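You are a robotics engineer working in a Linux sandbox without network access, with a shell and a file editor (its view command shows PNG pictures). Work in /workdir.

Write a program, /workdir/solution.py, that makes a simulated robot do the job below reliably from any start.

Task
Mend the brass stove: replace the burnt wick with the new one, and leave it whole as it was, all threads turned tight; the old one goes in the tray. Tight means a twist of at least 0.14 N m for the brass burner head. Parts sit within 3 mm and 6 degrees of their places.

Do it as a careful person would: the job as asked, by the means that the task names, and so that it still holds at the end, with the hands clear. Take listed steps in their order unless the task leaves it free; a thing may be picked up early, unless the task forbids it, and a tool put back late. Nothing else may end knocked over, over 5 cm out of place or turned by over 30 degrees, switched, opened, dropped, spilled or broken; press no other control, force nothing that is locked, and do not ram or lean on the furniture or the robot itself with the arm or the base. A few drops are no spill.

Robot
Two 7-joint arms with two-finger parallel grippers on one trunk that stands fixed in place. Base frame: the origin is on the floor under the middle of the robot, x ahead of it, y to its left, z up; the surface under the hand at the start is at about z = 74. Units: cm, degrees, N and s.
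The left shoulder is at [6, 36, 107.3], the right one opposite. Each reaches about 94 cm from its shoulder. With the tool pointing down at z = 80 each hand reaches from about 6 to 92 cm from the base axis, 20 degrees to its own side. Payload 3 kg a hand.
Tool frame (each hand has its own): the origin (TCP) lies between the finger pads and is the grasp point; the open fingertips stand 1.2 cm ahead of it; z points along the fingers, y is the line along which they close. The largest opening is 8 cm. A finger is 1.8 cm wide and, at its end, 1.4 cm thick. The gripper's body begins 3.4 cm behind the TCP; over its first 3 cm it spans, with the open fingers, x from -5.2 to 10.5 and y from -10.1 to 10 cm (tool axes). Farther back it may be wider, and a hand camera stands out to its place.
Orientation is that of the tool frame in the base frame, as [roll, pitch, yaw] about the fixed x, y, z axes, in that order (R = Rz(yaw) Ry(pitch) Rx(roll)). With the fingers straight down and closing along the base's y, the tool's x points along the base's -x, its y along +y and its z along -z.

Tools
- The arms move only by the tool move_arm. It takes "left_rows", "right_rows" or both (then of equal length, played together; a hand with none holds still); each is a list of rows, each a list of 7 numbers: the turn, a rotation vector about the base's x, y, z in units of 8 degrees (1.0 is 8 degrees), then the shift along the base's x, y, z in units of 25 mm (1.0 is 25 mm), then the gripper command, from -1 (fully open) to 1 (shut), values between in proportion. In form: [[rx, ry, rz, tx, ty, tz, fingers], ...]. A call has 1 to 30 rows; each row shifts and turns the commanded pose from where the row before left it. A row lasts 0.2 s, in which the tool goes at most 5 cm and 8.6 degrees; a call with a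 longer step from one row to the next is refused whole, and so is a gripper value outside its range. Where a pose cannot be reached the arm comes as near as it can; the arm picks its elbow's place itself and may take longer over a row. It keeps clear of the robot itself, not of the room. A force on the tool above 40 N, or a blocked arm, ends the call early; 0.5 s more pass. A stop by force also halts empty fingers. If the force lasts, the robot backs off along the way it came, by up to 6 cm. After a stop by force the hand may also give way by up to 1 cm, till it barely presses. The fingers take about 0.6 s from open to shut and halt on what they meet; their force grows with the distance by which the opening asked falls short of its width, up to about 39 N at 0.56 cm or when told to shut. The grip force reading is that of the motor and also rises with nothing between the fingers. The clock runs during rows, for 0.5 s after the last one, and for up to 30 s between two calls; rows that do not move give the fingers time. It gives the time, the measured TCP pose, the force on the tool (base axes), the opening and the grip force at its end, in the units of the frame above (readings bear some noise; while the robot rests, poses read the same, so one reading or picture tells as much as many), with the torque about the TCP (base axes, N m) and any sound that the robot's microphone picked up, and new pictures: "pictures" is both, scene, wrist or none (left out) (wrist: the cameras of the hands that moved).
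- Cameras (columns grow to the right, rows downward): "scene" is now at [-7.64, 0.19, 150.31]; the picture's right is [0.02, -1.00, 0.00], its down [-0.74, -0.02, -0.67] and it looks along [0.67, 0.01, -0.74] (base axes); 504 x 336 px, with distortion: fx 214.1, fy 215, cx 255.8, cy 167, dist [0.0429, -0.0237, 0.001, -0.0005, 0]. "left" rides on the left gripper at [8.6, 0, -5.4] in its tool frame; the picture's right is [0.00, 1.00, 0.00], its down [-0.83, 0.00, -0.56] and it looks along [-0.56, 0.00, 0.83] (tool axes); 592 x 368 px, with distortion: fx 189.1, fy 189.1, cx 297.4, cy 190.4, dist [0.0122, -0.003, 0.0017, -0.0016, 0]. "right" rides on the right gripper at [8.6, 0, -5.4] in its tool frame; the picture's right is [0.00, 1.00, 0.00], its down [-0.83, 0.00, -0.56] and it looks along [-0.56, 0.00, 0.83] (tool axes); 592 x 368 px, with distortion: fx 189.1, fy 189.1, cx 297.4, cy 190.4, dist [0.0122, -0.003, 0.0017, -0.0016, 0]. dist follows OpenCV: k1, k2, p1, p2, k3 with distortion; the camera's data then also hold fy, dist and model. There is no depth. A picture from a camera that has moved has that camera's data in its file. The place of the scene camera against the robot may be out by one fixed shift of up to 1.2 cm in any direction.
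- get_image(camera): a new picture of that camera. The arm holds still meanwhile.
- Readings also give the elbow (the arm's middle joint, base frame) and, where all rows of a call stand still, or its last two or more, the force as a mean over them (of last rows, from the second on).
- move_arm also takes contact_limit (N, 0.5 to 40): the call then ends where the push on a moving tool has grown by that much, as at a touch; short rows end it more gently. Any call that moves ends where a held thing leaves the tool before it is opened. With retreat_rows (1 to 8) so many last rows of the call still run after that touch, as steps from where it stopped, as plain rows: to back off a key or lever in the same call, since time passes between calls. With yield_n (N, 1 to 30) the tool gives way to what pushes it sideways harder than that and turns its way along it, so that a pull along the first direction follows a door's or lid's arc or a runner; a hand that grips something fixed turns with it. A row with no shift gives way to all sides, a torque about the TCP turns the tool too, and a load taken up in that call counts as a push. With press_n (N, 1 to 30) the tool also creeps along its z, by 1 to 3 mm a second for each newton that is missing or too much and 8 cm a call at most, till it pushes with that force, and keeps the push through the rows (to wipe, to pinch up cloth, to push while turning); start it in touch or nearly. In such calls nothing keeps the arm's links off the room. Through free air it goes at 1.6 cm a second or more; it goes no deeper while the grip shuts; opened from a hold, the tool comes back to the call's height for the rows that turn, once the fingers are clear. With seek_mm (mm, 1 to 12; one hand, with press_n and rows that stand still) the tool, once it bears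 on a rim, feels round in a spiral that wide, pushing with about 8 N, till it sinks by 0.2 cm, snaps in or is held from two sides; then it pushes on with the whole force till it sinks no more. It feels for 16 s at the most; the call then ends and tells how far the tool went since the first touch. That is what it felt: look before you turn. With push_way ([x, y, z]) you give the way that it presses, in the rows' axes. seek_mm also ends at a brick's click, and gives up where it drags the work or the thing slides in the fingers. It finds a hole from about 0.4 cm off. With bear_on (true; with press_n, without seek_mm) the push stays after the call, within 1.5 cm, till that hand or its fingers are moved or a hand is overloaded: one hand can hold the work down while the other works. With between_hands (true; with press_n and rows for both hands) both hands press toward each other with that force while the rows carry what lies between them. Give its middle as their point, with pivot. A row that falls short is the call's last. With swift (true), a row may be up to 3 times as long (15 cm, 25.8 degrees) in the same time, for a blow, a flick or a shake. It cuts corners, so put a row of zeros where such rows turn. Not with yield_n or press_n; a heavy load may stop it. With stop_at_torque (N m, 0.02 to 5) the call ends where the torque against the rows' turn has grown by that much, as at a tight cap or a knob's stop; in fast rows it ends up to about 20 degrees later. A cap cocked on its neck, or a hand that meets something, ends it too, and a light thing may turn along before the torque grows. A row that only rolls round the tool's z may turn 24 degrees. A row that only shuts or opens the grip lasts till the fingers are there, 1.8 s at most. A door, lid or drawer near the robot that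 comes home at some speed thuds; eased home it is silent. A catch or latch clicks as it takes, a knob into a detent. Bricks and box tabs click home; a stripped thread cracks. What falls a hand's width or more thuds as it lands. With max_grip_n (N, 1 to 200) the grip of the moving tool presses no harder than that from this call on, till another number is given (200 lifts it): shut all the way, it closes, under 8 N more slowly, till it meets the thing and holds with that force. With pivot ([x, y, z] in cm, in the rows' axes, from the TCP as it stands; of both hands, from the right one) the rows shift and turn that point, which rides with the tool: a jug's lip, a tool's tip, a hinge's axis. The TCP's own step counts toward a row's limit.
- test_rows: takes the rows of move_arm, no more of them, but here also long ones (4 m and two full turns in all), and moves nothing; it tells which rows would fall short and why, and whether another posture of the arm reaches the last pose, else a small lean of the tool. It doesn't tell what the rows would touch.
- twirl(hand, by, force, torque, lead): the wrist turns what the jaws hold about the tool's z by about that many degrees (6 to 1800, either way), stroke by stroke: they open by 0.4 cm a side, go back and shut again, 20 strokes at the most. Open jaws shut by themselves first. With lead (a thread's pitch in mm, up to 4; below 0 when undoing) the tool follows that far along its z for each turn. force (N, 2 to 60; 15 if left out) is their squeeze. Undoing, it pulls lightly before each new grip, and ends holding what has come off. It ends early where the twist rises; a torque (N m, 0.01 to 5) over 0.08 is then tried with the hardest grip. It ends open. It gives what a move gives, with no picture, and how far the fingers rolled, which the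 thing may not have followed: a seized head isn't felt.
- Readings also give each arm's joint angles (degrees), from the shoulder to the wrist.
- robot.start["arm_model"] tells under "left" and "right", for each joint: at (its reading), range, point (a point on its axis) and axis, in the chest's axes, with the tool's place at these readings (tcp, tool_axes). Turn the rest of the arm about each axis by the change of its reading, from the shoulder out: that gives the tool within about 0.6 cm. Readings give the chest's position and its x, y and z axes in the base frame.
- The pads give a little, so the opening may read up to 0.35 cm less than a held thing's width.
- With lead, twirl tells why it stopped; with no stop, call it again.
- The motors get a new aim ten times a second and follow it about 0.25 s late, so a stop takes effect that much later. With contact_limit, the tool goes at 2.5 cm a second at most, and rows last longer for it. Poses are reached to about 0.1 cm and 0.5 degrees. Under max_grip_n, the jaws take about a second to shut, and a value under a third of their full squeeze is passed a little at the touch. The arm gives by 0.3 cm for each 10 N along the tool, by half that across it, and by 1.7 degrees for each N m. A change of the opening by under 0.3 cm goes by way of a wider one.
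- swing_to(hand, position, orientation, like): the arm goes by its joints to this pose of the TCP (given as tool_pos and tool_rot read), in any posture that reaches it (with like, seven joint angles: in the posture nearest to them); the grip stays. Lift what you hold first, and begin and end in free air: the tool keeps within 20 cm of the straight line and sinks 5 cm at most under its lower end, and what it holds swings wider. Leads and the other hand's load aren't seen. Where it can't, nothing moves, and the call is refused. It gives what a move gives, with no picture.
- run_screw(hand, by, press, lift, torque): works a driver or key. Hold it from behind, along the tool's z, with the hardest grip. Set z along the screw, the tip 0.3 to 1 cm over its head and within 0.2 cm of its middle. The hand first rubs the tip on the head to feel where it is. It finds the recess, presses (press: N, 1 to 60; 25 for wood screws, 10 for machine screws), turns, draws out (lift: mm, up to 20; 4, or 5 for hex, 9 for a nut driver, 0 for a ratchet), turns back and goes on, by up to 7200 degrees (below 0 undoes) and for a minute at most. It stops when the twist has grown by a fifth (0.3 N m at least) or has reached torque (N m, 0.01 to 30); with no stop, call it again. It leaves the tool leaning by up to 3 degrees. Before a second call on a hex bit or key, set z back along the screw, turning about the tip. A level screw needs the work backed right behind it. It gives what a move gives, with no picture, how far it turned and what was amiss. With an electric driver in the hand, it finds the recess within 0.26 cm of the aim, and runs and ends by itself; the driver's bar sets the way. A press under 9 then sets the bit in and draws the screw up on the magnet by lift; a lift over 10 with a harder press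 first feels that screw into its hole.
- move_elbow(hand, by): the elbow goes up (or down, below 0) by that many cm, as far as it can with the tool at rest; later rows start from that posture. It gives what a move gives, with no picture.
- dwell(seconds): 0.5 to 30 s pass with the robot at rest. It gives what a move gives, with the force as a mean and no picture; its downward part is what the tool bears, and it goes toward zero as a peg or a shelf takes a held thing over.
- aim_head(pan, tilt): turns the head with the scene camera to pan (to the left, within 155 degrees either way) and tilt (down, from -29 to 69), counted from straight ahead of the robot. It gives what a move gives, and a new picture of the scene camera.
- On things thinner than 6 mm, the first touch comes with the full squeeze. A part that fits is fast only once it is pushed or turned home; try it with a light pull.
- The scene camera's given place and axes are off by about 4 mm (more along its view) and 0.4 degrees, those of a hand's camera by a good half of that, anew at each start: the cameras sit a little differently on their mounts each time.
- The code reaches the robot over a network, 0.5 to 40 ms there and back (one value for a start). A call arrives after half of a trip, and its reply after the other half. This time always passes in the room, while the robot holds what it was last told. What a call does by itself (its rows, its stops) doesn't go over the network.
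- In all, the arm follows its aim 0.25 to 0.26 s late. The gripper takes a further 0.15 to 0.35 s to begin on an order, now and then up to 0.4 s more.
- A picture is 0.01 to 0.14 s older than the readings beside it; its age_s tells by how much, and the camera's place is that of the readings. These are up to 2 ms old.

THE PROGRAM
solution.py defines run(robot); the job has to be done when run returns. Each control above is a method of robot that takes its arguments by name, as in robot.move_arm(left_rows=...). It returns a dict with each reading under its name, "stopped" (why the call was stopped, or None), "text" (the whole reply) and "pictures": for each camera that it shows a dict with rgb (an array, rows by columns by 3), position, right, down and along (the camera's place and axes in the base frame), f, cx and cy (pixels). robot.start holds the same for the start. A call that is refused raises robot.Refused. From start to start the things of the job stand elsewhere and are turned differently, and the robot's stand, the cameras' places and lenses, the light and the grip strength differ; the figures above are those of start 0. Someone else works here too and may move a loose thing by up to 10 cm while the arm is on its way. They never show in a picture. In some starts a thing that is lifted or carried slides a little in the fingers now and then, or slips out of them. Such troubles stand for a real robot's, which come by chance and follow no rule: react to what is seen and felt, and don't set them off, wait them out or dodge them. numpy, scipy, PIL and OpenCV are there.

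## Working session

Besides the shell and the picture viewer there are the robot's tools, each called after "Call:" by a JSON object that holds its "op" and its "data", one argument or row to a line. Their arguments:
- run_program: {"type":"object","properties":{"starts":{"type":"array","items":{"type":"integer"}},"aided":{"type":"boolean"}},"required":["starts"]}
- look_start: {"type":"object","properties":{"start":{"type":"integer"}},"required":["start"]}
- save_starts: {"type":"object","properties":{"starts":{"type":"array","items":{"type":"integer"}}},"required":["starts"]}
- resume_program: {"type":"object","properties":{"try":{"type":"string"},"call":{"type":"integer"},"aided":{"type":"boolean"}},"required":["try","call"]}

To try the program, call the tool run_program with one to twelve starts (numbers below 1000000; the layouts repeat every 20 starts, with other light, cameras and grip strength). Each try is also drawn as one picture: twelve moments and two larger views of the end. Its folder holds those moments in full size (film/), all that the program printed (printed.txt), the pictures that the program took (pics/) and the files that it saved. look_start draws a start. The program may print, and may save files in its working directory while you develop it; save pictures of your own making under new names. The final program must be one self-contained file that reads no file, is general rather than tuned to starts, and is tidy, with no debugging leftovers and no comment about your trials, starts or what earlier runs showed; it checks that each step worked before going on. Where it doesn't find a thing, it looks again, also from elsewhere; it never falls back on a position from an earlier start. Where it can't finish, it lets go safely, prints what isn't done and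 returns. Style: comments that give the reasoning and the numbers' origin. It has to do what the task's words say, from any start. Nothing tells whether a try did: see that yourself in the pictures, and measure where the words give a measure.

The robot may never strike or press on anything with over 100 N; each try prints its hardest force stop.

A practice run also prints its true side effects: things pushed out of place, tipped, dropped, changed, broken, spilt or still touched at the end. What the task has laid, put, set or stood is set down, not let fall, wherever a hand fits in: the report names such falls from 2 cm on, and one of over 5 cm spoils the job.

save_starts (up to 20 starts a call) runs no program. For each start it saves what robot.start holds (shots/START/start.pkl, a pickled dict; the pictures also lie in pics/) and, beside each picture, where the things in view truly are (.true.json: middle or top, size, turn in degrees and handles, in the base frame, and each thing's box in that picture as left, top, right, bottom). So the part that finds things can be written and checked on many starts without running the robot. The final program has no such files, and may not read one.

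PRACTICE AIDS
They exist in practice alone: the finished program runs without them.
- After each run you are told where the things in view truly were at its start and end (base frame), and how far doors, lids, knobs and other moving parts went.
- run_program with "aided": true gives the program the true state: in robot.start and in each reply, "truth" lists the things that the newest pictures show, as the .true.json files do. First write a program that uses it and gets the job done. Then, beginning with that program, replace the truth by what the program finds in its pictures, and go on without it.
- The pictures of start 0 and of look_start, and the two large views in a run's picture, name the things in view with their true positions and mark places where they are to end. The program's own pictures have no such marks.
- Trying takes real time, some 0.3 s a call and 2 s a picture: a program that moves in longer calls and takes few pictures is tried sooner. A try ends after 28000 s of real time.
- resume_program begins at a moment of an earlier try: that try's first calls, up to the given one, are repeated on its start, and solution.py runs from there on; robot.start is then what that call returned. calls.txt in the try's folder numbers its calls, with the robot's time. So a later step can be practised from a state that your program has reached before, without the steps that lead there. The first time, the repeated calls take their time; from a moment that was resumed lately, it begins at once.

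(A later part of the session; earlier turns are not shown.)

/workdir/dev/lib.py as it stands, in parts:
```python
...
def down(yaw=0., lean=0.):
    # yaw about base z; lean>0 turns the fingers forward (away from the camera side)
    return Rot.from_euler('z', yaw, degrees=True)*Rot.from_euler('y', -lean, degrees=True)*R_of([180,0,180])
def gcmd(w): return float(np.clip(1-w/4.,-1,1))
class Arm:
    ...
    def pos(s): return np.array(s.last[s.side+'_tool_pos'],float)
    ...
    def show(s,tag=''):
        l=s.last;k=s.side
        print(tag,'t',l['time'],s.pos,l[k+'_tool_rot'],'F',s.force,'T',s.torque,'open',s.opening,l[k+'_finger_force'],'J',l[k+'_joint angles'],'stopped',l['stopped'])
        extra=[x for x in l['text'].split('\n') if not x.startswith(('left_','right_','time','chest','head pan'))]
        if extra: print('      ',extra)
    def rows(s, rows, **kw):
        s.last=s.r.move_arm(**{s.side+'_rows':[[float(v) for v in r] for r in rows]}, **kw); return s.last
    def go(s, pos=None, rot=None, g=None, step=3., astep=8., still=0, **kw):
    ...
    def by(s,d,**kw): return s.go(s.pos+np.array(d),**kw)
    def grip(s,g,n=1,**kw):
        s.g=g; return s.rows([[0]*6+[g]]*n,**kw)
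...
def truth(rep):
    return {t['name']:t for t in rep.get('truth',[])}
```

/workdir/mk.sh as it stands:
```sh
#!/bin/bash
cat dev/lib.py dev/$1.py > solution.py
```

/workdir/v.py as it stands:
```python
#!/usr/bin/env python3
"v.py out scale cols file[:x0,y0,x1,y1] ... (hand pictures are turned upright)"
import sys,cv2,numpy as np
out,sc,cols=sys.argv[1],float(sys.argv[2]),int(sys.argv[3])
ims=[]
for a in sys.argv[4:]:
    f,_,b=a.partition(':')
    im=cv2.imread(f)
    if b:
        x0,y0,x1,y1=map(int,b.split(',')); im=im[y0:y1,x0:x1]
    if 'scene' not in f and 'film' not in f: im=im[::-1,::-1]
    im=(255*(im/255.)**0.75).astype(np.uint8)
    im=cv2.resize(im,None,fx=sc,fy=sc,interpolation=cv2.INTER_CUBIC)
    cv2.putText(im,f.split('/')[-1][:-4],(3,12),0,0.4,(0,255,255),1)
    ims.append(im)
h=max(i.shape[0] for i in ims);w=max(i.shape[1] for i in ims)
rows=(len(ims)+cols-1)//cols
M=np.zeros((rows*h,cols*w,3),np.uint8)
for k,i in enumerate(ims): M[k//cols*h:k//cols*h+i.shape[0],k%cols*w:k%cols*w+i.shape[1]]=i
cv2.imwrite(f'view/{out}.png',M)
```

View /workdir/view/b.png

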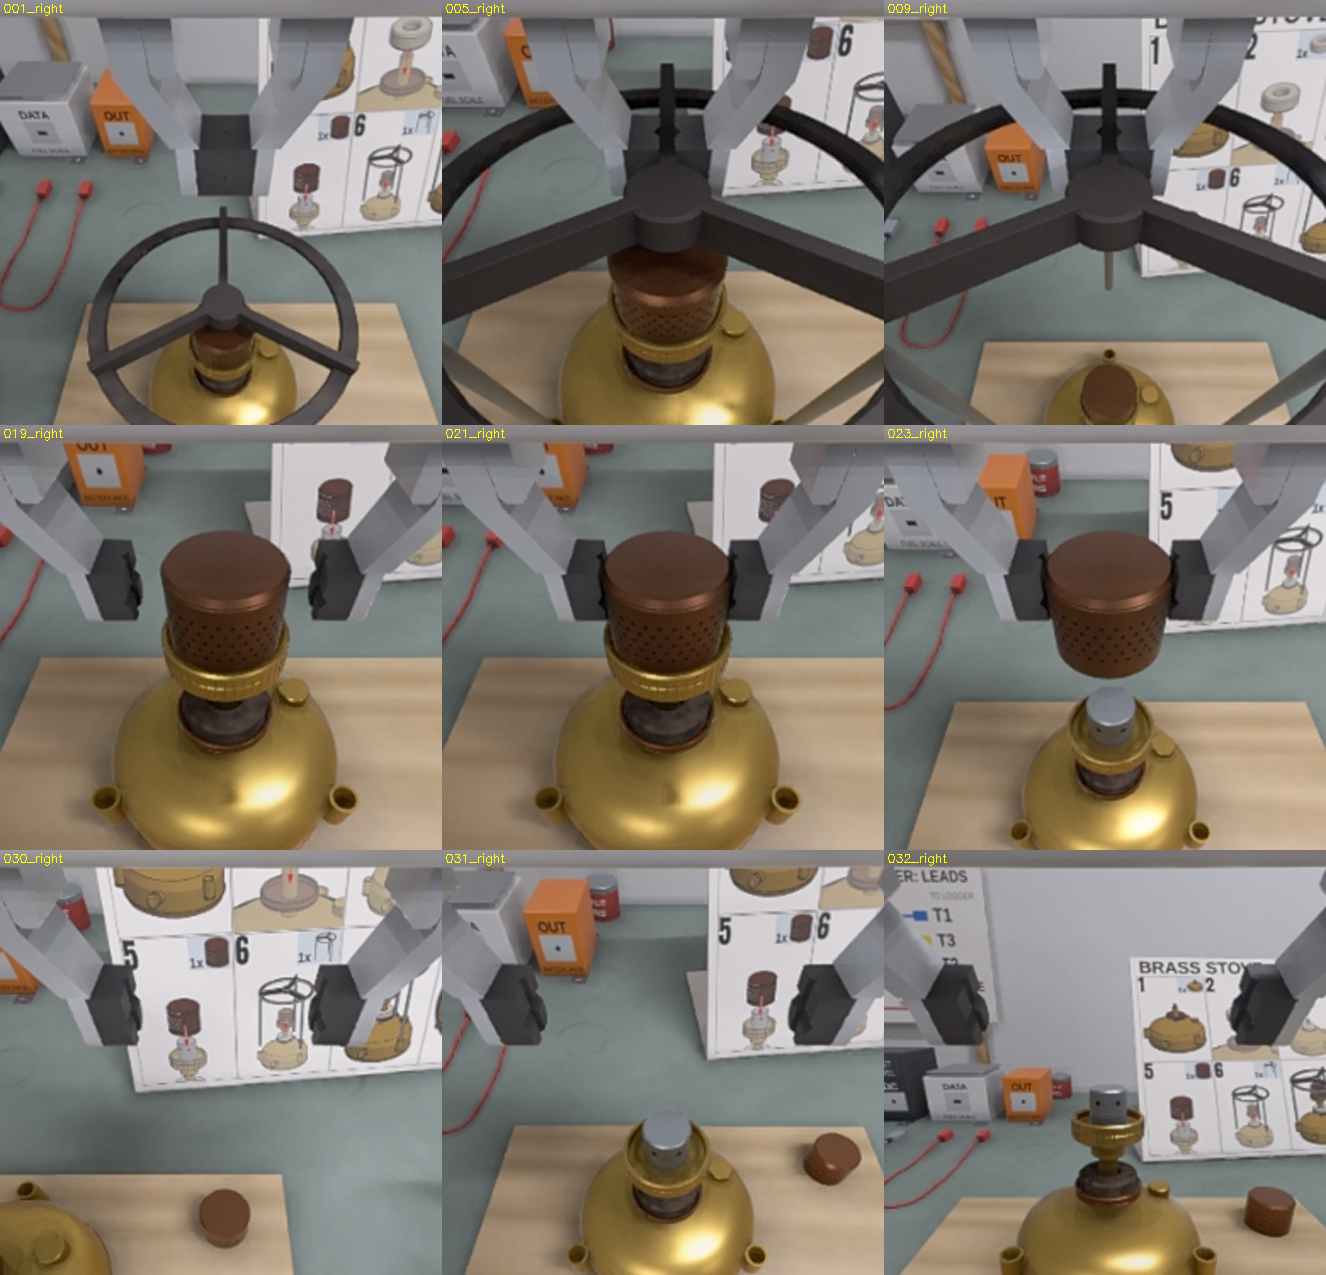

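```bash
cd /workdir; cat >> dev/lib.py <<'E'
def tr(A,*names):
    t=truth(A.last)
    for n,v in t.items():
        if any(k in n for k in names): print('      *',n,v.get('centre'),v.get('yaw'),v.get('tilt'),v.get('foot_top_z'))
E
sed -i "s/if not x.startswith(('left_','right_',/if not x.startswith(('left_','right_','right joints','left joints','stopped',/; s/'stopped',l\['stopped'\])/'stopped',(l['stopped'] or '')[:150])/" dev/lib.py
cat > dev/e3.py <<'E'
def run(robot):
    R=Arm(robot,'right')
    S=np.array([60.5,-12,0])
    D=down()
    R.show('start')
    p=R.pos.copy()
    for d in ([0,0,5],[3,0,0],[0,0,0],[0,-20,0],[0,0,0],[0,0,-10],[0,0,0],[0,0,10],[-3,20,0],[0,0,-5],[0,0,0],[0.05,0,0],[0.05,0,0],[-0.1,0,0]):
        n=max(1,int(np.linalg.norm(d)/3)+1); p=p+d
        R.rows([[0,0,0]+list(np.array(d)/n/2.5)+[-1]]*n); print(d,R.pos-p,R.last['right_tool_rot'])
    R.go(S+[0,0,92],D,g=gcmd(3.4),still=2)
    R.go(S+[0,0,88.6],D,contact_limit=5,pictures='wrist'); R.show('down')
    R.grip(1,max_grip_n=15,pictures='wrist'); R.show('grip');tr(R,'inner')
    R.by([0,0,5],step=0.5,pictures='wrist'); R.show('lift');tr(R,'inner')
    R.go([60,-26,92],D)
    R.go([60,-26,78.5],D)
    R.go([60,-26,77],D,step=0.2,contact_limit=3,pictures='wrist'); R.show('set');tr(R,'inner')
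    R.grip(gcmd(3.4)); R.by([0,0,17]); 
    R.go([52,-12,92],down(0,25),g=-1,pictures='wrist'); R.show('side')
    R.go(S+[0,0,92],D,g=gcmd(6),pictures='wrist'); R.show('over')
    R.go(S+[0,0,86.7],D,contact_limit=5,pictures='wrist'); R.show('down')
    R.grip(1,max_grip_n=200,pictures='wrist'); R.show('grip');tr(R,'burner','tank')
    for k in range(8):
        R.rows([[0,0,0.5,0,0,0,1]]*2+[[0,0,0,0,0,0,1]]*3,pictures='wrist' if k%2 else 'none'); R.show('turn');tr(R,'burner','tank')
E
./mk.sh e3
```

```text
(no output)
```

Call:
{"op": "resume_program", "data": {
  "try": "003_start0",
  "call": 26,
  "aided": true
}}

```text
start 0: the program ran to its end; ended at 101 s after 35 calls; force stops 0; side effects: ps head is still touched; picture: runs/004_start0/film.png
truly, at the start (base frame, cm): new wick middle [48.9, -31.3, 75.5], turned 170.0 degrees; drilled outer cap middle [60.5, -12.0, 87.9], turned -90.0 degrees; three legged pot rest middle [60.6, -12.0, 84.6], turned -90.0 degrees; brass burner head middle [60.5, -12.0, 86.2], turned -90.0 degrees; burnt wick middle [60.5, -12.0, 82.6], turned -90.0 degrees; scrap tray top [59.0, 16.2, 74.4], turned -61.0 degrees; tray middle [59.0, 16.2, 75.3], turned -61.0 degrees; red lead middle [78.4, 11.0, 74.3]; grey lead middle [78.4, 25.0, 74.2]
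truly, at the end (base frame, cm): new wick middle [48.9, -31.2, 75.5], turned 170.0 degrees; small inner cap middle [60.2, -25.9, 76.3], turned -90.0 degrees; drilled outer cap middle [65.9, -26.0, 76.6], turned -90.0 degrees; three legged pot rest middle [59.8, -48.1, 81.0], turned -90.0 degrees; brass burner head middle [60.4, -12.0, 86.2], turned -26.0 degrees; burnt wick middle [60.4, -12.0, 82.6], turned -27.0 degrees; scrap tray top [59.0, 16.2, 74.4], turned -61.0 degrees; brass stove tank middle [60.1, -12.6, 80.1], turned -27.0 degrees; brass stove project board middle [59.5, -14.0, 75.0], turned -90.0 degrees; tray middle [59.0, 16.2, 75.3], turned -61.0 degrees; red lead middle [78.4, 11.0, 74.3]; red plug middle [90.2, 8.0, 74.6], turned -90.0 degrees; brass stove leaflet middle [92.4, -36.5, 87.3], turned -84.0 degrees; grey lead middle [78.4, 25.0, 74.2]; red plug middle [90.2, 14.0, 74.6], turned -90.0 degrees
2.0, 86.2] -90.0 0 [84.4, 88.0]
      * brass stove tank [59.7, -12.0, 80.1] -90.0 0 [75.2, 85.1]
turn t 90.1 [ 60.5  -12.01  86.65] [180.0, 0.2, -172.2] F [ 0.6  2.  -0.7] T [ 0.02 -0.04 -0.03] open 4.35 38.9 J [11.6, 25.1, 12.3, 117.6, -8.6, 37.9, 21.7] stopped 
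      * brass burner head [60.5, -12.0, 86.2] -82.0 0 [84.4, 88.0]
      * brass stove tank [59.7, -12.1, 80.1] -82.0 0 [75.2, 85.1]
turn t 91.6 [ 60.52 -11.96  86.65] [180.0, 0.3, -164.2] F [ 1.7 -2.3 -0.1] T [-0.05 -0.02 -0.05] open 4.35 39.0 J [10.3, 25.3, 13.7, 117.5, -9.6, 38.0, 14.5] stopped 
      * brass burner head [60.5, -12.0, 86.2] -74.0 0 [84.4, 88.0]
      * brass stove tank [59.8, -12.2, 80.1] -74.0 0 [75.2, 85.1]
turn t 93.1 [ 60.4  -11.97  86.67] [180.0, 0.3, -156.3] F [-3.1  0.2  1.4] T [ 0.01 -0.02 -0.01] open 4.35 38.8 J [8.9, 25.3, 15.1, 117.7, -10.4, 38.0, 7.2] stopped 
      * brass burner head [60.4, -12.0, 86.2] -66.0 0 [84.4, 88.0]
      * brass stove tank [59.7, -12.3, 80.1] -67.0 0 [75.2, 85.1]
turn t 94.7 [ 60.49 -11.96  86.68] [180.0, 0.3, -148.1] F [-0.3 -0.4  1. ] T [-0.03 -0.01 -0.1 ] open 4.35 39.3 J [7.5, 25.5, 16.5, 117.6, -11.4, 38.0, -0.5] stopped 
      * brass burner head [60.5, -12.0, 86.2] -58.0 0 [84.4, 88.0]
      * brass stove tank [59.8, -12.4, 80.1] -58.0 0 [75.2, 85.1]
turn t 96.2 [ 60.5  -11.96  86.68] [-180.0, 0.3, -140.2] F [ 0.3  1.  -0.2] T [ 0.02  0.03 -0.03] open 4.35 38.7 J [6.2, 25.7, 17.9, 117.5, -12.3, 38.2, -7.7] stopped 
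      * brass burner head [60.5, -12.0, 86.2] -50.0 0 [84.4, 88.0]
      * brass stove tank [59.9, -12.5, 80.1] -51.0 0 [75.2, 85.1]
turn t 97.7 [ 60.41 -12.    86.68] [180.0, 0.4, -132.4] F [0.3 0.  0.1] T [ 0.01 -0.02 -0.09] open 4.35 38.8 J [4.8, 25.8, 19.2, 117.7, -13.2, 38.2, -14.9] stopped 
      * brass burner head [60.4, -12.0, 86.2] -42.0 0 [84.4, 88.0]
      * brass stove tank [59.9, -12.6, 80.1] -43.0 0 [75.2, 85.1]
turn t 99.2 [ 60.45 -11.98  86.68] [-180.0, 0.3, -124.3] F [ 1.8 -0.4 -0.2] T [ 0.01  0.   -0.08] open 4.35 39.2 J [3.4, 26.1, 20.6, 117.5, -14.2, 38.4, -22.4] stopped 
      * brass burner head [60.5, -12.0, 86.2] -34.0 0 [84.4, 88.0]
      * brass stove tank [60.0, -12.6, 80.1] -35.0 0 [75.2, 85.1]
turn t 100.8 [ 60.43 -11.96  86.68] [180.0, 0.3, -116.2] F [ 0.3 -0.6 -0.5] T [ 0.01  0.02 -0.06] open 4.35 39.1 J [2.0, 26.3, 22.1, 117.5, -15.2, 38.6, -29.9] stopped 
      * brass burner head [60.4, -12.0, 86.2] -26.0 0 [84.4, 88.0]
      * brass stove tank [60.1, -12.6, 80.1] -27.0 0 [75.2, 85.1]
```

```bash
cd /workdir; cut -c1-170 runs/004_start0/printed.txt | head -28; tail -12 runs/004_start0/calls.txt; ls runs/004_start0/pics/*right.png | xargs -n1 basename | tr '\n' ' '
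```

```text
start t 51.0 [ 60.36 -11.86  96.98] [-179.8, -0.1, -179.7] F [-0.1  0.2 -0.5] T [-0.02  0.    0.02] open 7.96 0.1 J [16.0, 14.7, 8.4, 115.1, -2.9, 50.5, 25.7] stopped 
[0, 0, 5] [ 0.09 -0.11  0.01] [-179.8, 0.1, -179.8]
[3, 0, 0] [ 0.07 -0.04  0.07] [-179.8, 0.1, -179.8]
[0, 0, 0] [ 0.1  -0.05  0.08] [-179.8, 0.2, -179.8]
[0, -20, 0] [-0.02 -0.07  0.01] [-179.9, 0.2, -179.8]
[0, 0, 0] [-0.02 -0.05  0.03] [-179.8, 0.2, -179.8]
[0, 0, -10] [ 0.   -0.05  0.11] [-179.8, 0.2, -179.8]
[0, 0, 0] [ 0.01 -0.06  0.1 ] [-179.8, 0.2, -179.8]
[0, 0, 10] [ 0.06 -0.16  0.16] [-179.8, 0.2, -179.8]
[-3, 20, 0] [ 0.08 -0.14  0.02] [-179.7, 0.1, -179.9]
[0, 0, -5] [ 0.06 -0.07  0.05] [-179.8, 0.2, -179.8]
[0, 0, 0] [ 0.06 -0.07  0.05] [-179.8, 0.2, -179.8]
[0.05, 0, 0] [ 0.01 -0.07  0.05] [-179.8, 0.2, -179.8]
[0.05, 0, 0] [-0.04 -0.07  0.05] [-179.8, 0.2, -179.8]
[-0.1, 0, 0] [ 0.05 -0.07  0.05] [-179.8, 0.2, -179.8]
down t 69.0 [ 60.4  -12.01  88.53] [179.9, -0.1, 179.8] F [-0.2 -0.1  0. ] T [ 0.    0.04 -0.01] open 3.47 0.0 J [15.8, 22.6, 8.2, 117.6, -4.7, 40.1, 27.1] stopped 
grip t 70.4 [ 60.39 -12.01  88.52] [179.9, -0.1, 179.8] F [0.5 0.5 0.3] T [-0.01 -0.01 -0.02] open 2.22 13.1 J [15.8, 22.7, 8.2, 117.6, -4.7, 40.1, 27.1] stopped 
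      * small inner cap [60.5, -12.0, 87.5] -90.0 0 [86.4, 88.6]
lift t 72.9 [ 60.46 -12.02  93.6 ] [179.9, -0.1, 179.8] F [-0.5  0.1 -0.4] T [0.01 0.   0.03] open 2.22 13.4 J [15.3, 17.6, 8.7, 116.4, -3.4, 46.3, 26.3] stopped 
      * small inner cap [60.6, -12.0, 92.6] -90.0 0 [91.5, 93.7]
set t 78.3 [ 60.11 -25.93  77.28] [179.7, -0.1, 179.9] F [-0.5  0.4 -0.5] T [ 0.01 -0.01  0.  ] open 2.22 13.7 J [6.9, 31.4, 3.2, 125.4, -3.6, 23.3, 13.0] stopped stopped
      * small inner cap [60.2, -25.9, 76.3] -90.0 0 [75.2, 77.4]
side t 83.0 [ 51.91 -12.01  91.98] [-179.9, 25.2, -179.9] F [-0.4  0.3 -0.4] T [-0.03 -0.04  0.02] open 7.96 0.0 J [22.1, 5.1, 2.0, 143.4, -51.4, 13.1, 72.6] stopped 
over t 84.3 [ 60.61 -12.05  91.95] [-179.9, -0.4, 180.0] F [-0.6 -0.1  0.4] T [-0.03 -0.04  0.04] open 5.99 0.0 J [12.0, 19.8, 12.2, 116.3, -5.7, 44.9, 27.4] stopped 
down t 86.9 [ 60.48 -12.01  86.66] [-179.9, 0.2, 179.9] F [-0.2  0.3  0.9] T [ 0.01 -0.02 -0.01] open 5.99 0.1 J [12.9, 25.0, 11.0, 117.6, -7.7, 37.9, 29.1] stopped 
grip t 88.6 [ 60.49 -11.99  86.65] [-180.0, 0.2, 179.9] F [-0.6 -0.1  0.6] T [ 0.05 -0.01  0.01] open 4.35 38.7 J [13.0, 25.0, 11.0, 117.6, -7.7, 37.9, 29.1] stopped 
      * brass burner head [60.5, -12.0, 86.2] -90.0 0 [84.4, 88.0]
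      * brass stove tank [59.7, -12.0, 80.1] -90.0 0 [75.2, 85.1]
50 83.0 s move_arm
51 84.3 s move_arm
52 86.9 s move_arm
53 88.6 s move_arm
54 90.1 s move_arm
55 91.6 s move_arm
56 93.1 s move_arm
57 94.7 s move_arm
58 96.2 s move_arm
59 97.7 s move_arm
60 99.2 s move_arm
61 100.8 s move_arm
054_right.png 055_right.png 056_right.png 060_right.png 064_right.png 065_right.png 067_right.png 068_right.png 071_right.png 073_right.png 076_right.png 078_right.png 
```

```bash
cd /workdir; cat > dev/e4.py <<'E'
def run(robot):
    R=Arm(robot,'right'); R.g=1
    S=np.array([60.5,-12,0])
    R.rows([[0,0,0,0,0,0,1]]*5,press_n=18,pictures='wrist'); R.show('press')
    for k in range(8):
        R.rows([[0,0,0.4,0,0,0,1]]*(2 if k>3 else 1)+[[0,0,0,0,0,0,1]]*2,press_n=18,pictures='wrist' if k%2 else 'none'); R.show('turn');tr(R,'burner','tank')
    R.rows([[0,0,0,0,0,0,gcmd(5.2)]]*3); R.show('open')
    for k in range(4):
        R.last=robot.twirl(hand='right',by=-360,force=15,lead=-1.5); R.show('twirl'); R.last=robot.dwell(seconds=0.5); g=robot.get_image(camera='right'); R.last.update(truth=g['truth']); tr(R,'burner','tank')
E
./mk.sh e4
```

```text
(no output)
```

Call:
{"op": "resume_program", "data": {
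  "try": "004_start0",
  "call": 53,
  "aided": true
}}

```text
start 0: the program ran to its end; ended at 222 s after 22 calls; force stops 0; side effects: ps head is still touched; picture: runs/005_start0/film.png
truly, at the start (base frame, cm): new wick middle [48.9, -31.3, 75.5], turned 170.0 degrees; drilled outer cap middle [60.5, -12.0, 87.9], turned -90.0 degrees; three legged pot rest middle [60.6, -12.0, 84.6], turned -90.0 degrees; brass burner head middle [60.5, -12.0, 86.2], turned -90.0 degrees; burnt wick middle [60.5, -12.0, 82.6], turned -90.0 degrees; scrap tray top [59.0, 16.2, 74.4], turned -61.0 degrees; tray middle [59.0, 16.2, 75.3], turned -61.0 degrees; red lead middle [78.4, 11.0, 74.3]; grey lead middle [78.4, 25.0, 74.2]
truly, at the end (base frame, cm): new wick middle [48.9, -31.2, 75.5], turned 170.0 degrees; small inner cap middle [60.2, -25.9, 76.3], turned -90.0 degrees; drilled outer cap middle [66.0, -25.9, 76.6], turned -90.0 degrees; three legged pot rest middle [59.8, -48.1, 81.0], turned -90.0 degrees; brass burner head middle [60.5, -12.1, 87.1], turned 158.0 degrees; burnt wick middle [60.5, -12.1, 82.6], turned -76.0 degrees; scrap tray top [59.0, 16.2, 74.4], turned -61.0 degrees; brass stove tank middle [59.7, -12.2, 80.1], turned -76.0 degrees; brass stove project board middle [59.5, -14.0, 75.0], turned -90.0 degrees; tray middle [59.0, 16.2, 75.3], turned -61.0 degrees; red lead middle [78.4, 11.0, 74.3]; red plug middle [90.2, 8.0, 74.6], turned -90.0 degrees; brass stove leaflet middle [92.4, -36.5, 87.3], turned -84.0 degrees; grey lead middle [78.4, 25.0, 74.2]; red plug middle [90.2, 14.0, 74.6], turned -90.0 degrees
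67 -11.97  86.68] [-180.0, 0.5, -154.7] F [-2.  -3.2 16.4] T [-0.06 -0.01 -0.07] open 4.32 38.8 J [8.3, 25.7, 15.6, 117.3, -10.8, 37.9, 5.6] stopped 
      * brass burner head [60.7, -12.0, 86.2] -65.0 0 [84.4, 88.0]
      * brass stove tank [59.9, -12.0, 80.1] -89.0 0 [75.2, 85.1]
turn t 98.5 [ 60.68 -11.96  86.68] [-180.0, 0.5, -148.4] F [-1.2 -2.2 17. ] T [-0.06  0.    0.  ] open 4.32 39.0 J [7.2, 25.8, 16.7, 117.2, -11.5, 38.0, -0.2] stopped 
      * brass burner head [60.7, -12.0, 86.2] -59.0 0 [84.4, 88.0]
      * brass stove tank [59.9, -12.0, 80.1] -89.0 0 [75.2, 85.1]
turn t 99.9 [ 60.68 -11.96  86.69] [180.0, 0.5, -142.0] F [-1.6 -2.5 18.3] T [-0.08 -0.01  0.  ] open 4.32 39.2 J [6.1, 26.0, 17.9, 117.2, -12.3, 38.1, -6.1] stopped 
      * brass burner head [60.7, -12.0, 86.2] -52.0 0 [84.4, 88.0]
      * brass stove tank [59.9, -12.0, 80.1] -89.0 0 [75.2, 85.1]
open t 101.6 [ 60.67 -11.96  86.69] [180.0, 0.5, -142.0] F [ 0.2  0.8 -0.1] T [0.02 0.   0.  ] open 5.23 0.0 J [6.1, 25.9, 17.9, 117.3, -12.3, 38.0, -6.1] stopped 
twirl t 127.8 [ 60.59 -12.01  86.82] [179.9, -0.1, 38.1] F [ 0.1 -0.8  0. ] T [-0.01  0.03 -0.01] open 6.68 0.1 J [-21.9, 35.5, 47.6, 115.3, -37.2, 45.3, -170.2] stopped 
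       ['fingers rolled: -360.0', 'strokes: 3']
      * brass burner head [60.6, -12.0, 86.4] -53.0 0 [84.6, 88.2]
      * brass stove tank [59.9, -12.1, 80.1] -82.0 0 [75.2, 85.1]
twirl t 164.1 [ 60.49 -12.05  86.94] [179.9, -0.3, 38.9] F [ 1.7  0.8 -0.8] T [ 0.   -0.01  0.01] open 6.68 0.1 J [-20.9, 34.3, 46.3, 116.0, -35.6, 44.3, -172.0] stopped 
       ['fingers rolled: -360.0', 'strokes: 3']
      * brass burner head [60.5, -12.0, 86.5] -52.0 0 [84.7, 88.3]
      * brass stove tank [59.8, -12.1, 80.1] -80.0 0 [75.2, 85.1]
twirl t 200.7 [ 60.43 -12.08  87.12] [-179.7, -0.2, 38.9] F [ 0.  -0.3 -1.3] T [-0.02  0.01 -0.01] open 6.68 0.0 J [-20.4, 33.7, 45.8, 116.1, -34.1, 44.3, -173.0] stopped 
       ['fingers rolled: -360.0', 'strokes: 3']
      * brass burner head [60.4, -12.1, 86.6] -52.0 0 [84.8, 88.4]
      * brass stove tank [59.7, -12.2, 80.1] -76.0 0 [75.2, 85.1]
twirl t 220.9 [ 60.47 -12.05  87.7 ] [-179.7, -0.4, 69.2] F [-0.4  0.3 -1.2] T [0.   0.   0.03] open 4.36 15.3 J [-25.0, 36.0, 51.1, 115.5, -38.2, 46.8, -200.9] stopped it has come off its thread and is still held
       ['fingers rolled: -210.0', 'strokes: 2']
      * brass burner head [60.5, -12.1, 87.1] 158.0 1 [85.3, 89.0]
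      * brass stove tank [59.7, -12.2, 80.1] -76.0 0 [75.2, 85.1]
```

```bash
cd /workdir; cut -c1-330 runs/005_start0/printed.txt | sed 's/J \[[^]]*\]//' ; ls runs/005_start0/pics/*right.png | xargs -n1 basename | tr '\n' ' '
```

```text
press t 90.1 [ 60.51 -12.    86.66] [180.0, 0.3, 179.8] F [-7.2 -3.4 17.4] T [-0.08  0.11  0.01] open 4.32 39.4  stopped 
turn t 91.2 [ 60.59 -11.97  86.67] [180.0, 0.6, -177.5] F [-4.5 -2.7 18.7] T [-0.04  0.15 -0.2 ] open 4.32 39.3  stopped 
      * brass burner head [60.6, -12.0, 86.2] -88.0 0 [84.4, 88.0]
      * brass stove tank [59.8, -12.0, 80.1] -90.0 0 [75.2, 85.1]
turn t 92.3 [ 60.62 -11.98  86.68] [-180.0, 0.5, -174.2] F [-4.7 -2.3 17.2] T [-0.1  -0.07 -0.25] open 4.32 39.0  stopped 
      * brass burner head [60.6, -12.0, 86.2] -84.0 0 [84.4, 88.0]
      * brass stove tank [59.9, -12.0, 80.1] -89.0 0 [75.2, 85.1]
turn t 93.5 [ 60.66 -11.98  86.68] [180.0, 0.5, -170.8] F [-4.3 -3.  17.6] T [-0.07  0.   -0.16] open 4.32 39.4  stopped 
      * brass burner head [60.7, -12.0, 86.2] -81.0 0 [84.4, 88.0]
      * brass stove tank [59.9, -12.0, 80.1] -89.0 0 [75.2, 85.1]
turn t 94.6 [ 60.66 -11.98  86.68] [-180.0, 0.5, -167.7] F [-2.1 -1.5 18.6] T [-0.06  0.03 -0.13] open 4.32 39.1  stopped 
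      * brass burner head [60.7, -12.0, 86.2] -78.0 0 [84.4, 88.0]
      * brass stove tank [59.9, -12.0, 80.1] -89.0 0 [75.2, 85.1]
turn t 95.9 [ 60.67 -11.97  86.68] [-180.0, 0.5, -161.4] F [-2.  -2.4 17. ] T [-0.14 -0.03 -0.17] open 4.32 39.0  stopped 
      * brass burner head [60.7, -12.0, 86.2] -72.0 0 [84.4, 88.0]
      * brass stove tank [59.9, -12.0, 80.1] -89.0 0 [75.2, 85.1]
turn t 97.2 [ 60.67 -11.97  86.68] [-180.0, 0.5, -154.7] F [-2.  -3.2 16.4] T [-0.06 -0.01 -0.07] open 4.32 38.8  stopped 
      * brass burner head [60.7, -12.0, 86.2] -65.0 0 [84.4, 88.0]
      * brass stove tank [59.9, -12.0, 80.1] -89.0 0 [75.2, 85.1]
turn t 98.5 [ 60.68 -11.96  86.68] [-180.0, 0.5, -148.4] F [-1.2 -2.2 17. ] T [-0.06  0.    0.  ] open 4.32 39.0  stopped 
      * brass burner head [60.7, -12.0, 86.2] -59.0 0 [84.4, 88.0]
      * brass stove tank [59.9, -12.0, 80.1] -89.0 0 [75.2, 85.1]
turn t 99.9 [ 60.68 -11.96  86.69] [180.0, 0.5, -142.0] F [-1.6 -2.5 18.3] T [-0.08 -0.01  0.  ] open 4.32 39.2  stopped 
      * brass burner head [60.7, -12.0, 86.2] -52.0 0 [84.4, 88.0]
      * brass stove tank [59.9, -12.0, 80.1] -89.0 0 [75.2, 85.1]
open t 101.6 [ 60.67 -11.96  86.69] [180.0, 0.5, -142.0] F [ 0.2  0.8 -0.1] T [0.02 0.   0.  ] open 5.23 0.0  stopped 
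twirl t 127.8 [ 60.59 -12.01  86.82] [179.9, -0.1, 38.1] F [ 0.1 -0.8  0. ] T [-0.01  0.03 -0.01] open 6.68 0.1  stopped 
       ['fingers rolled: -360.0', 'strokes: 3']
      * brass burner head [60.6, -12.0, 86.4] -53.0 0 [84.6, 88.2]
      * brass stove tank [59.9, -12.1, 80.1] -82.0 0 [75.2, 85.1]
twirl t 164.1 [ 60.49 -12.05  86.94] [179.9, -0.3, 38.9] F [ 1.7  0.8 -0.8] T [ 0.   -0.01  0.01] open 6.68 0.1  stopped 
       ['fingers rolled: -360.0', 'strokes: 3']
      * brass burner head [60.5, -12.0, 86.5] -52.0 0 [84.7, 88.3]
      * brass stove tank [59.8, -12.1, 80.1] -80.0 0 [75.2, 85.1]
twirl t 200.7 [ 60.43 -12.08  87.12] [-179.7, -0.2, 38.9] F [ 0.  -0.3 -1.3] T [-0.02  0.01 -0.01] open 6.68 0.0  stopped 
       ['fingers rolled: -360.0', 'strokes: 3']
      * brass burner head [60.4, -12.1, 86.6] -52.0 0 [84.8, 88.4]
      * brass stove tank [59.7, -12.2, 80.1] -76.0 0 [75.2, 85.1]
twirl t 220.9 [ 60.47 -12.05  87.7 ] [-179.7, -0.4, 69.2] F [-0.4  0.3 -1.2] T [0.   0.   0.03] open 4.36 15.3  stopped it has come off its thread and is still held
       ['fingers rolled: -210.0', 'strokes: 2']
      * brass burner head [60.5, -12.1, 87.1] 158.0 1 [85.3, 89.0]
      * brass stove tank [59.7, -12.2, 80.1] -76.0 0 [75.2, 85.1]
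070_right.png 071_right.png 074_right.png 076_right.png 079_right.png 081_right.png 087_right.png 091_right.png 095_right.png 099_right.png 
```

```bash
cd /workdir; tail -3 runs/005_start0/calls.txt; cat > dev/e5.py <<'E'
def run(robot):
    R=Arm(robot,'right'); R.g=1
    L=Arm(robot,'left'); L.g=-1
    S=np.array([60.5,-12,0]); D=down()
    R.by([0,0,3],step=0.5,pictures='wrist'); R.show('up'); tr(R,'burner')
    R.go(S+[0,0,95],down(-110+0)); R.go(S+[0,0,95],down(-50)); R.go(S+[0,0,95],D,pictures='wrist'); R.show(); tr(R,'burner')
    L.last=R.last
    L.go([60,10,100],down(-90,50)); L.show('L')
    L.go([60.5,1,99],down(-90,50),pictures='wrist'); L.show('L')
    L.go([60,20,110],down(0,0)); L.show('L')
    R.last=L.last
    R.go([53,-27,92],D); 
    R.go([50,-27,84],D,pictures='wrist'); R.show('peg')
    R.go([53,-27,82],D,pictures='wrist'); R.show('peg')
E
./mk.sh e5
python3 - <<'E'
import json,cv2,numpy as np
c=json.load(open('runs/002_start0/pics/007_right.json'))
u,v=430-(1244-676)/2.6,310-425/2.6
K=np.array([[c['f'],0,c['cx']],[0,c['fy'],c['cy']],[0,0,1]])
x,y=cv2.undistortPoints(np.array([[[u,v]]],float),K,np.array(c['dist'],float))[0,0]
d=x*np.array(c['right'])+y*np.array(c['down'])+np.array(c['along'])
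p=np.array(c['position']); print(p+d*(76-p[2])/d[2])
E
```

```text
73 220.9 s twirl
74 222.0 s dwell
75 222.0 s get_image
[ 54.62847696 -26.12107217  76.        ]
```

Call:
{"op": "resume_program", "data": {
  "try": "005_start0",
  "call": 75,
  "aided": true
}}

```text
start 0: the program ran to its end; ended at 237 s after 10 calls; force stops 0; side effects: ps head is still touched; picture: runs/006_start0/film.png
truly, at the start (base frame, cm): new wick middle [48.9, -31.3, 75.5], turned 170.0 degrees; drilled outer cap middle [60.5, -12.0, 87.9], turned -90.0 degrees; three legged pot rest middle [60.6, -12.0, 84.6], turned -90.0 degrees; brass burner head middle [60.5, -12.0, 86.2], turned -90.0 degrees; burnt wick middle [60.5, -12.0, 82.6], turned -90.0 degrees; scrap tray top [59.0, 16.2, 74.4], turned -61.0 degrees; tray middle [59.0, 16.2, 75.3], turned -61.0 degrees; red lead middle [78.4, 11.0, 74.3]; grey lead middle [78.4, 25.0, 74.2]
truly, at the end (base frame, cm): new wick middle [48.9, -31.2, 75.5], turned 170.0 degrees; small inner cap middle [60.2, -25.9, 76.3], turned -90.0 degrees; drilled outer cap middle [66.0, -25.9, 76.6], turned -90.0 degrees; three legged pot rest middle [59.8, -48.1, 81.0], turned -90.0 degrees; brass burner head middle [60.5, -12.1, 94.4], turned -175.0 degrees; burnt wick middle [60.3, -12.1, 82.6], turned -77.0 degrees; scrap tray top [59.0, 16.2, 74.4], turned -61.0 degrees; brass stove tank middle [59.6, -12.3, 80.1], turned -77.0 degrees; brass stove project board middle [59.5, -14.0, 75.0], turned -90.0 degrees; tray middle [59.0, 16.2, 75.3], turned -61.0 degrees; red lead middle [78.4, 11.0, 74.3]; grey lead middle [78.4, 25.0, 74.2]; brass stove leaflet middle [92.4, -36.5, 87.3], turned -84.0 degrees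; yellow lead middle [78.3, 39.0, 74.3]
up t 223.6 [ 60.34 -12.12  90.69] [-179.7, -0.6, 69.2] F [ 0.1 -0.4 -0.7] T [0.01 0.01 0.05] open 4.32 37.7 J [-27.8, 33.0, 54.6, 115.9, -35.1, 49.1, -202.7] stopped 
      * brass burner head [60.3, -12.2, 90.2] 158.0 1 [88.3, 92.0]
 t 226.8 [ 60.5  -11.98  94.97] [180.0, 0.3, 95.5] F [-0.2 -0.2 -0.9] T [ 0.03  0.01 -0.04] open 4.32 37.3 J [-42.2, 93.3, 102.2, 109.5, -89.2, 102.8, -208.4] stopped 
       ['right hand out of reach, approached as far as the arm can: row 1 (row 1: joint 7 at its end (1 is at the shoulder); short by 0.1 cm and 7.0 degrees)']
      * brass burner head [60.5, -12.1, 94.5] -175.0 0 [92.6, 96.3]
L t 230.3 [59.97  9.97 99.97] [-179.9, 49.9, 90.1] F [ 0.  -0.4 -1. ] T [ 0.02 -0.03  0.  ] open 7.99 0.0 J [3.6, 11.6, 12.7, 121.8, 63.7, 52.0, -118.2] stopped 
L t 231.6 [60.5   1.1  98.95] [-179.8, 49.8, 90.2] F [ 0.  -0.1 -0.6] T [ 0.    0.02 -0.02] open 7.99 0.0 J [9.5, 18.1, 16.7, 115.3, 64.9, 44.1, -113.3] stopped 
L t 234.8 [ 59.97  19.97 110.04] [179.7, 0.2, -179.8] F [ 0.   0.5 -1.3] T [ 0.01  0.   -0.02] open 7.99 0.1 J [12.2, 1.4, 4.5, 112.4, -0.5, 66.1, 17.1] stopped 
peg t 236.2 [ 60.45 -11.95  94.92] [180.0, 0.3, 95.5] F [-0.3 -0.2 -0.9] T [-0.01 -0.01 -0.01] open 4.32 37.7 J [-42.2, 93.2, 102.1, 109.6, -89.2, 102.7, -208.4] stopped 
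       ['right hand out of reach, approached as far as the arm can: row 1 (row 1: joint 7 at its end (1 is at the shoulder); short by 1.9 cm and 8.0 degrees)']
peg t 236.9 [ 60.45 -11.95  94.92] [180.0, 0.3, 95.5] F [-0.3  0.5 -0.8] T [ 0.02 -0.01  0.03] open 4.32 37.7 J [-42.2, 93.2, 102.1, 109.6, -89.2, 102.7, -208.4] stopped 
       ['right hand out of reach, approached as far as the arm can: row 1 (row 1: joint 7 at its end (1 is at the shoulder); short by 1.9 cm and 8.0 degrees)']
```

```bash
cd /workdir; ls runs/006_start0/pics/*.png | xargs -n1 basename | tr '\n' ' '
```

```text
100_right.png 101_right.png 104_right.png 106_left.png 110_right.png 111_right.png 
```

```bash
cd /workdir; P=runs/006_start0/pics; ./v.py b 2.6 2 $P/100_right.png:190,90,410,330 $P/106_left.png:190,90,410,330
```

```text
(no output)
```

View /workdir/view/b.png

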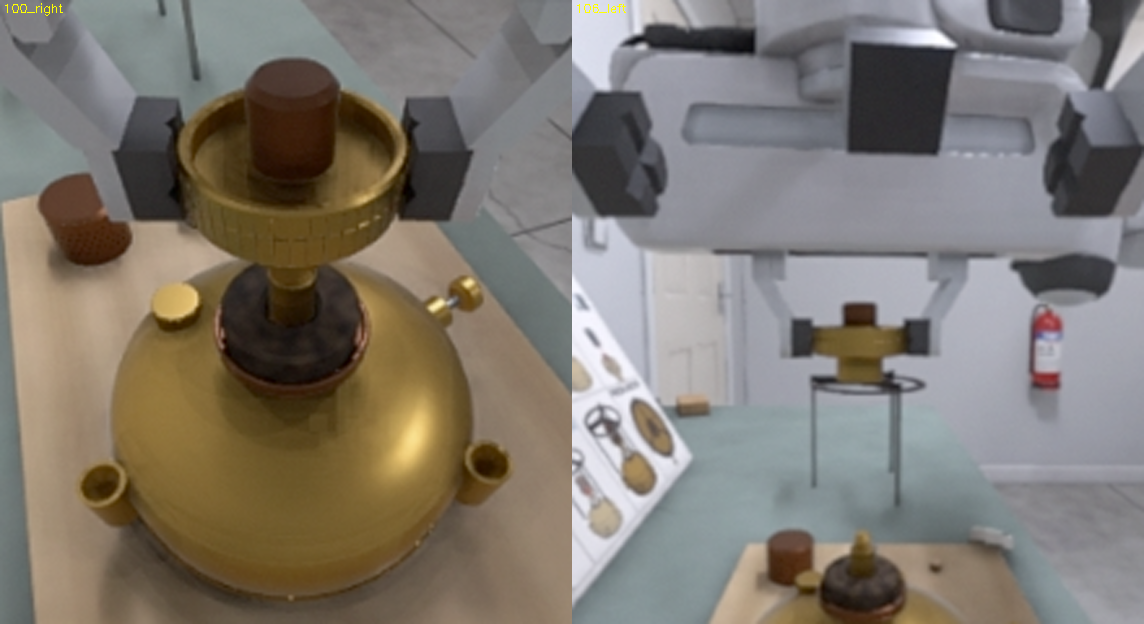

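```bash
cd /workdir; cat > dev/geo.py <<'E'
import numpy as np, cv2, pickle, json
def K_of(c): return np.array([[c['f'],0,c['cx']],[0,c['fy'],c['cy']],[0,0,1.]])
def project(c,P):
    P=np.asarray(P,float); M=np.array([c['right'],c['down'],c['along']],float)
    q=(P-np.array(c['position']))@M.T
    x,y=q[...,0]/q[...,2],q[...,1]/q[...,2]
    k1,k2,p1,p2,k3=c['dist']; r=x*x+y*y; g=1+k1*r+k2*r*r+k3*r**3
    return np.stack([c['f']*(x*g+2*p1*x*y+p2*(r+2*x*x))+c['cx'],c['fy']*(y*g+p1*(r+2*y*y)+2*p2*x*y)+c['cy']],-1)
def load(f):
    c=json.load(open(f[:-4]+'.json')); c['rgb']=cv2.imread(f)[...,::-1].copy(); return c
def start(s): return pickle.load(open(f'shots/{s}/start.pkl','rb'))
def true(s):
    th={}
    for c in ['scene','left','right']:
        for t in json.load(open(f'shots/{s}/pics/000_{c}.true.json'))['things']: th[t['name']]=t
    return th
E
python3 - <<'E'
import sys; sys.path.insert(0,'dev')
from geo import *
T=[]
for s in range(20):
    c=start(s)['pictures']['scene']; S=true(s)['brass burner head']['centre']
    X,Y=np.meshgrid(S[0]+np.arange(45,-25,-0.35),S[1]+np.arange(50,-65,-0.35),indexing='ij')
    uv=project(c,np.stack([X,Y,X*0+74],-1)).astype(np.float32)
    im=cv2.remap(c['rgb'],uv[...,0],uv[...,1],cv2.INTER_CUBIC)
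    cv2.putText(im,str(s),(3,14),0,0.5,(255,255,0),1); T.append(im)
cv2.imwrite('view/a.png',np.vstack([np.hstack(T[i:i+4]) for i in range(0,20,4)])[...,::-1])
E
```

```text
(no output)
```

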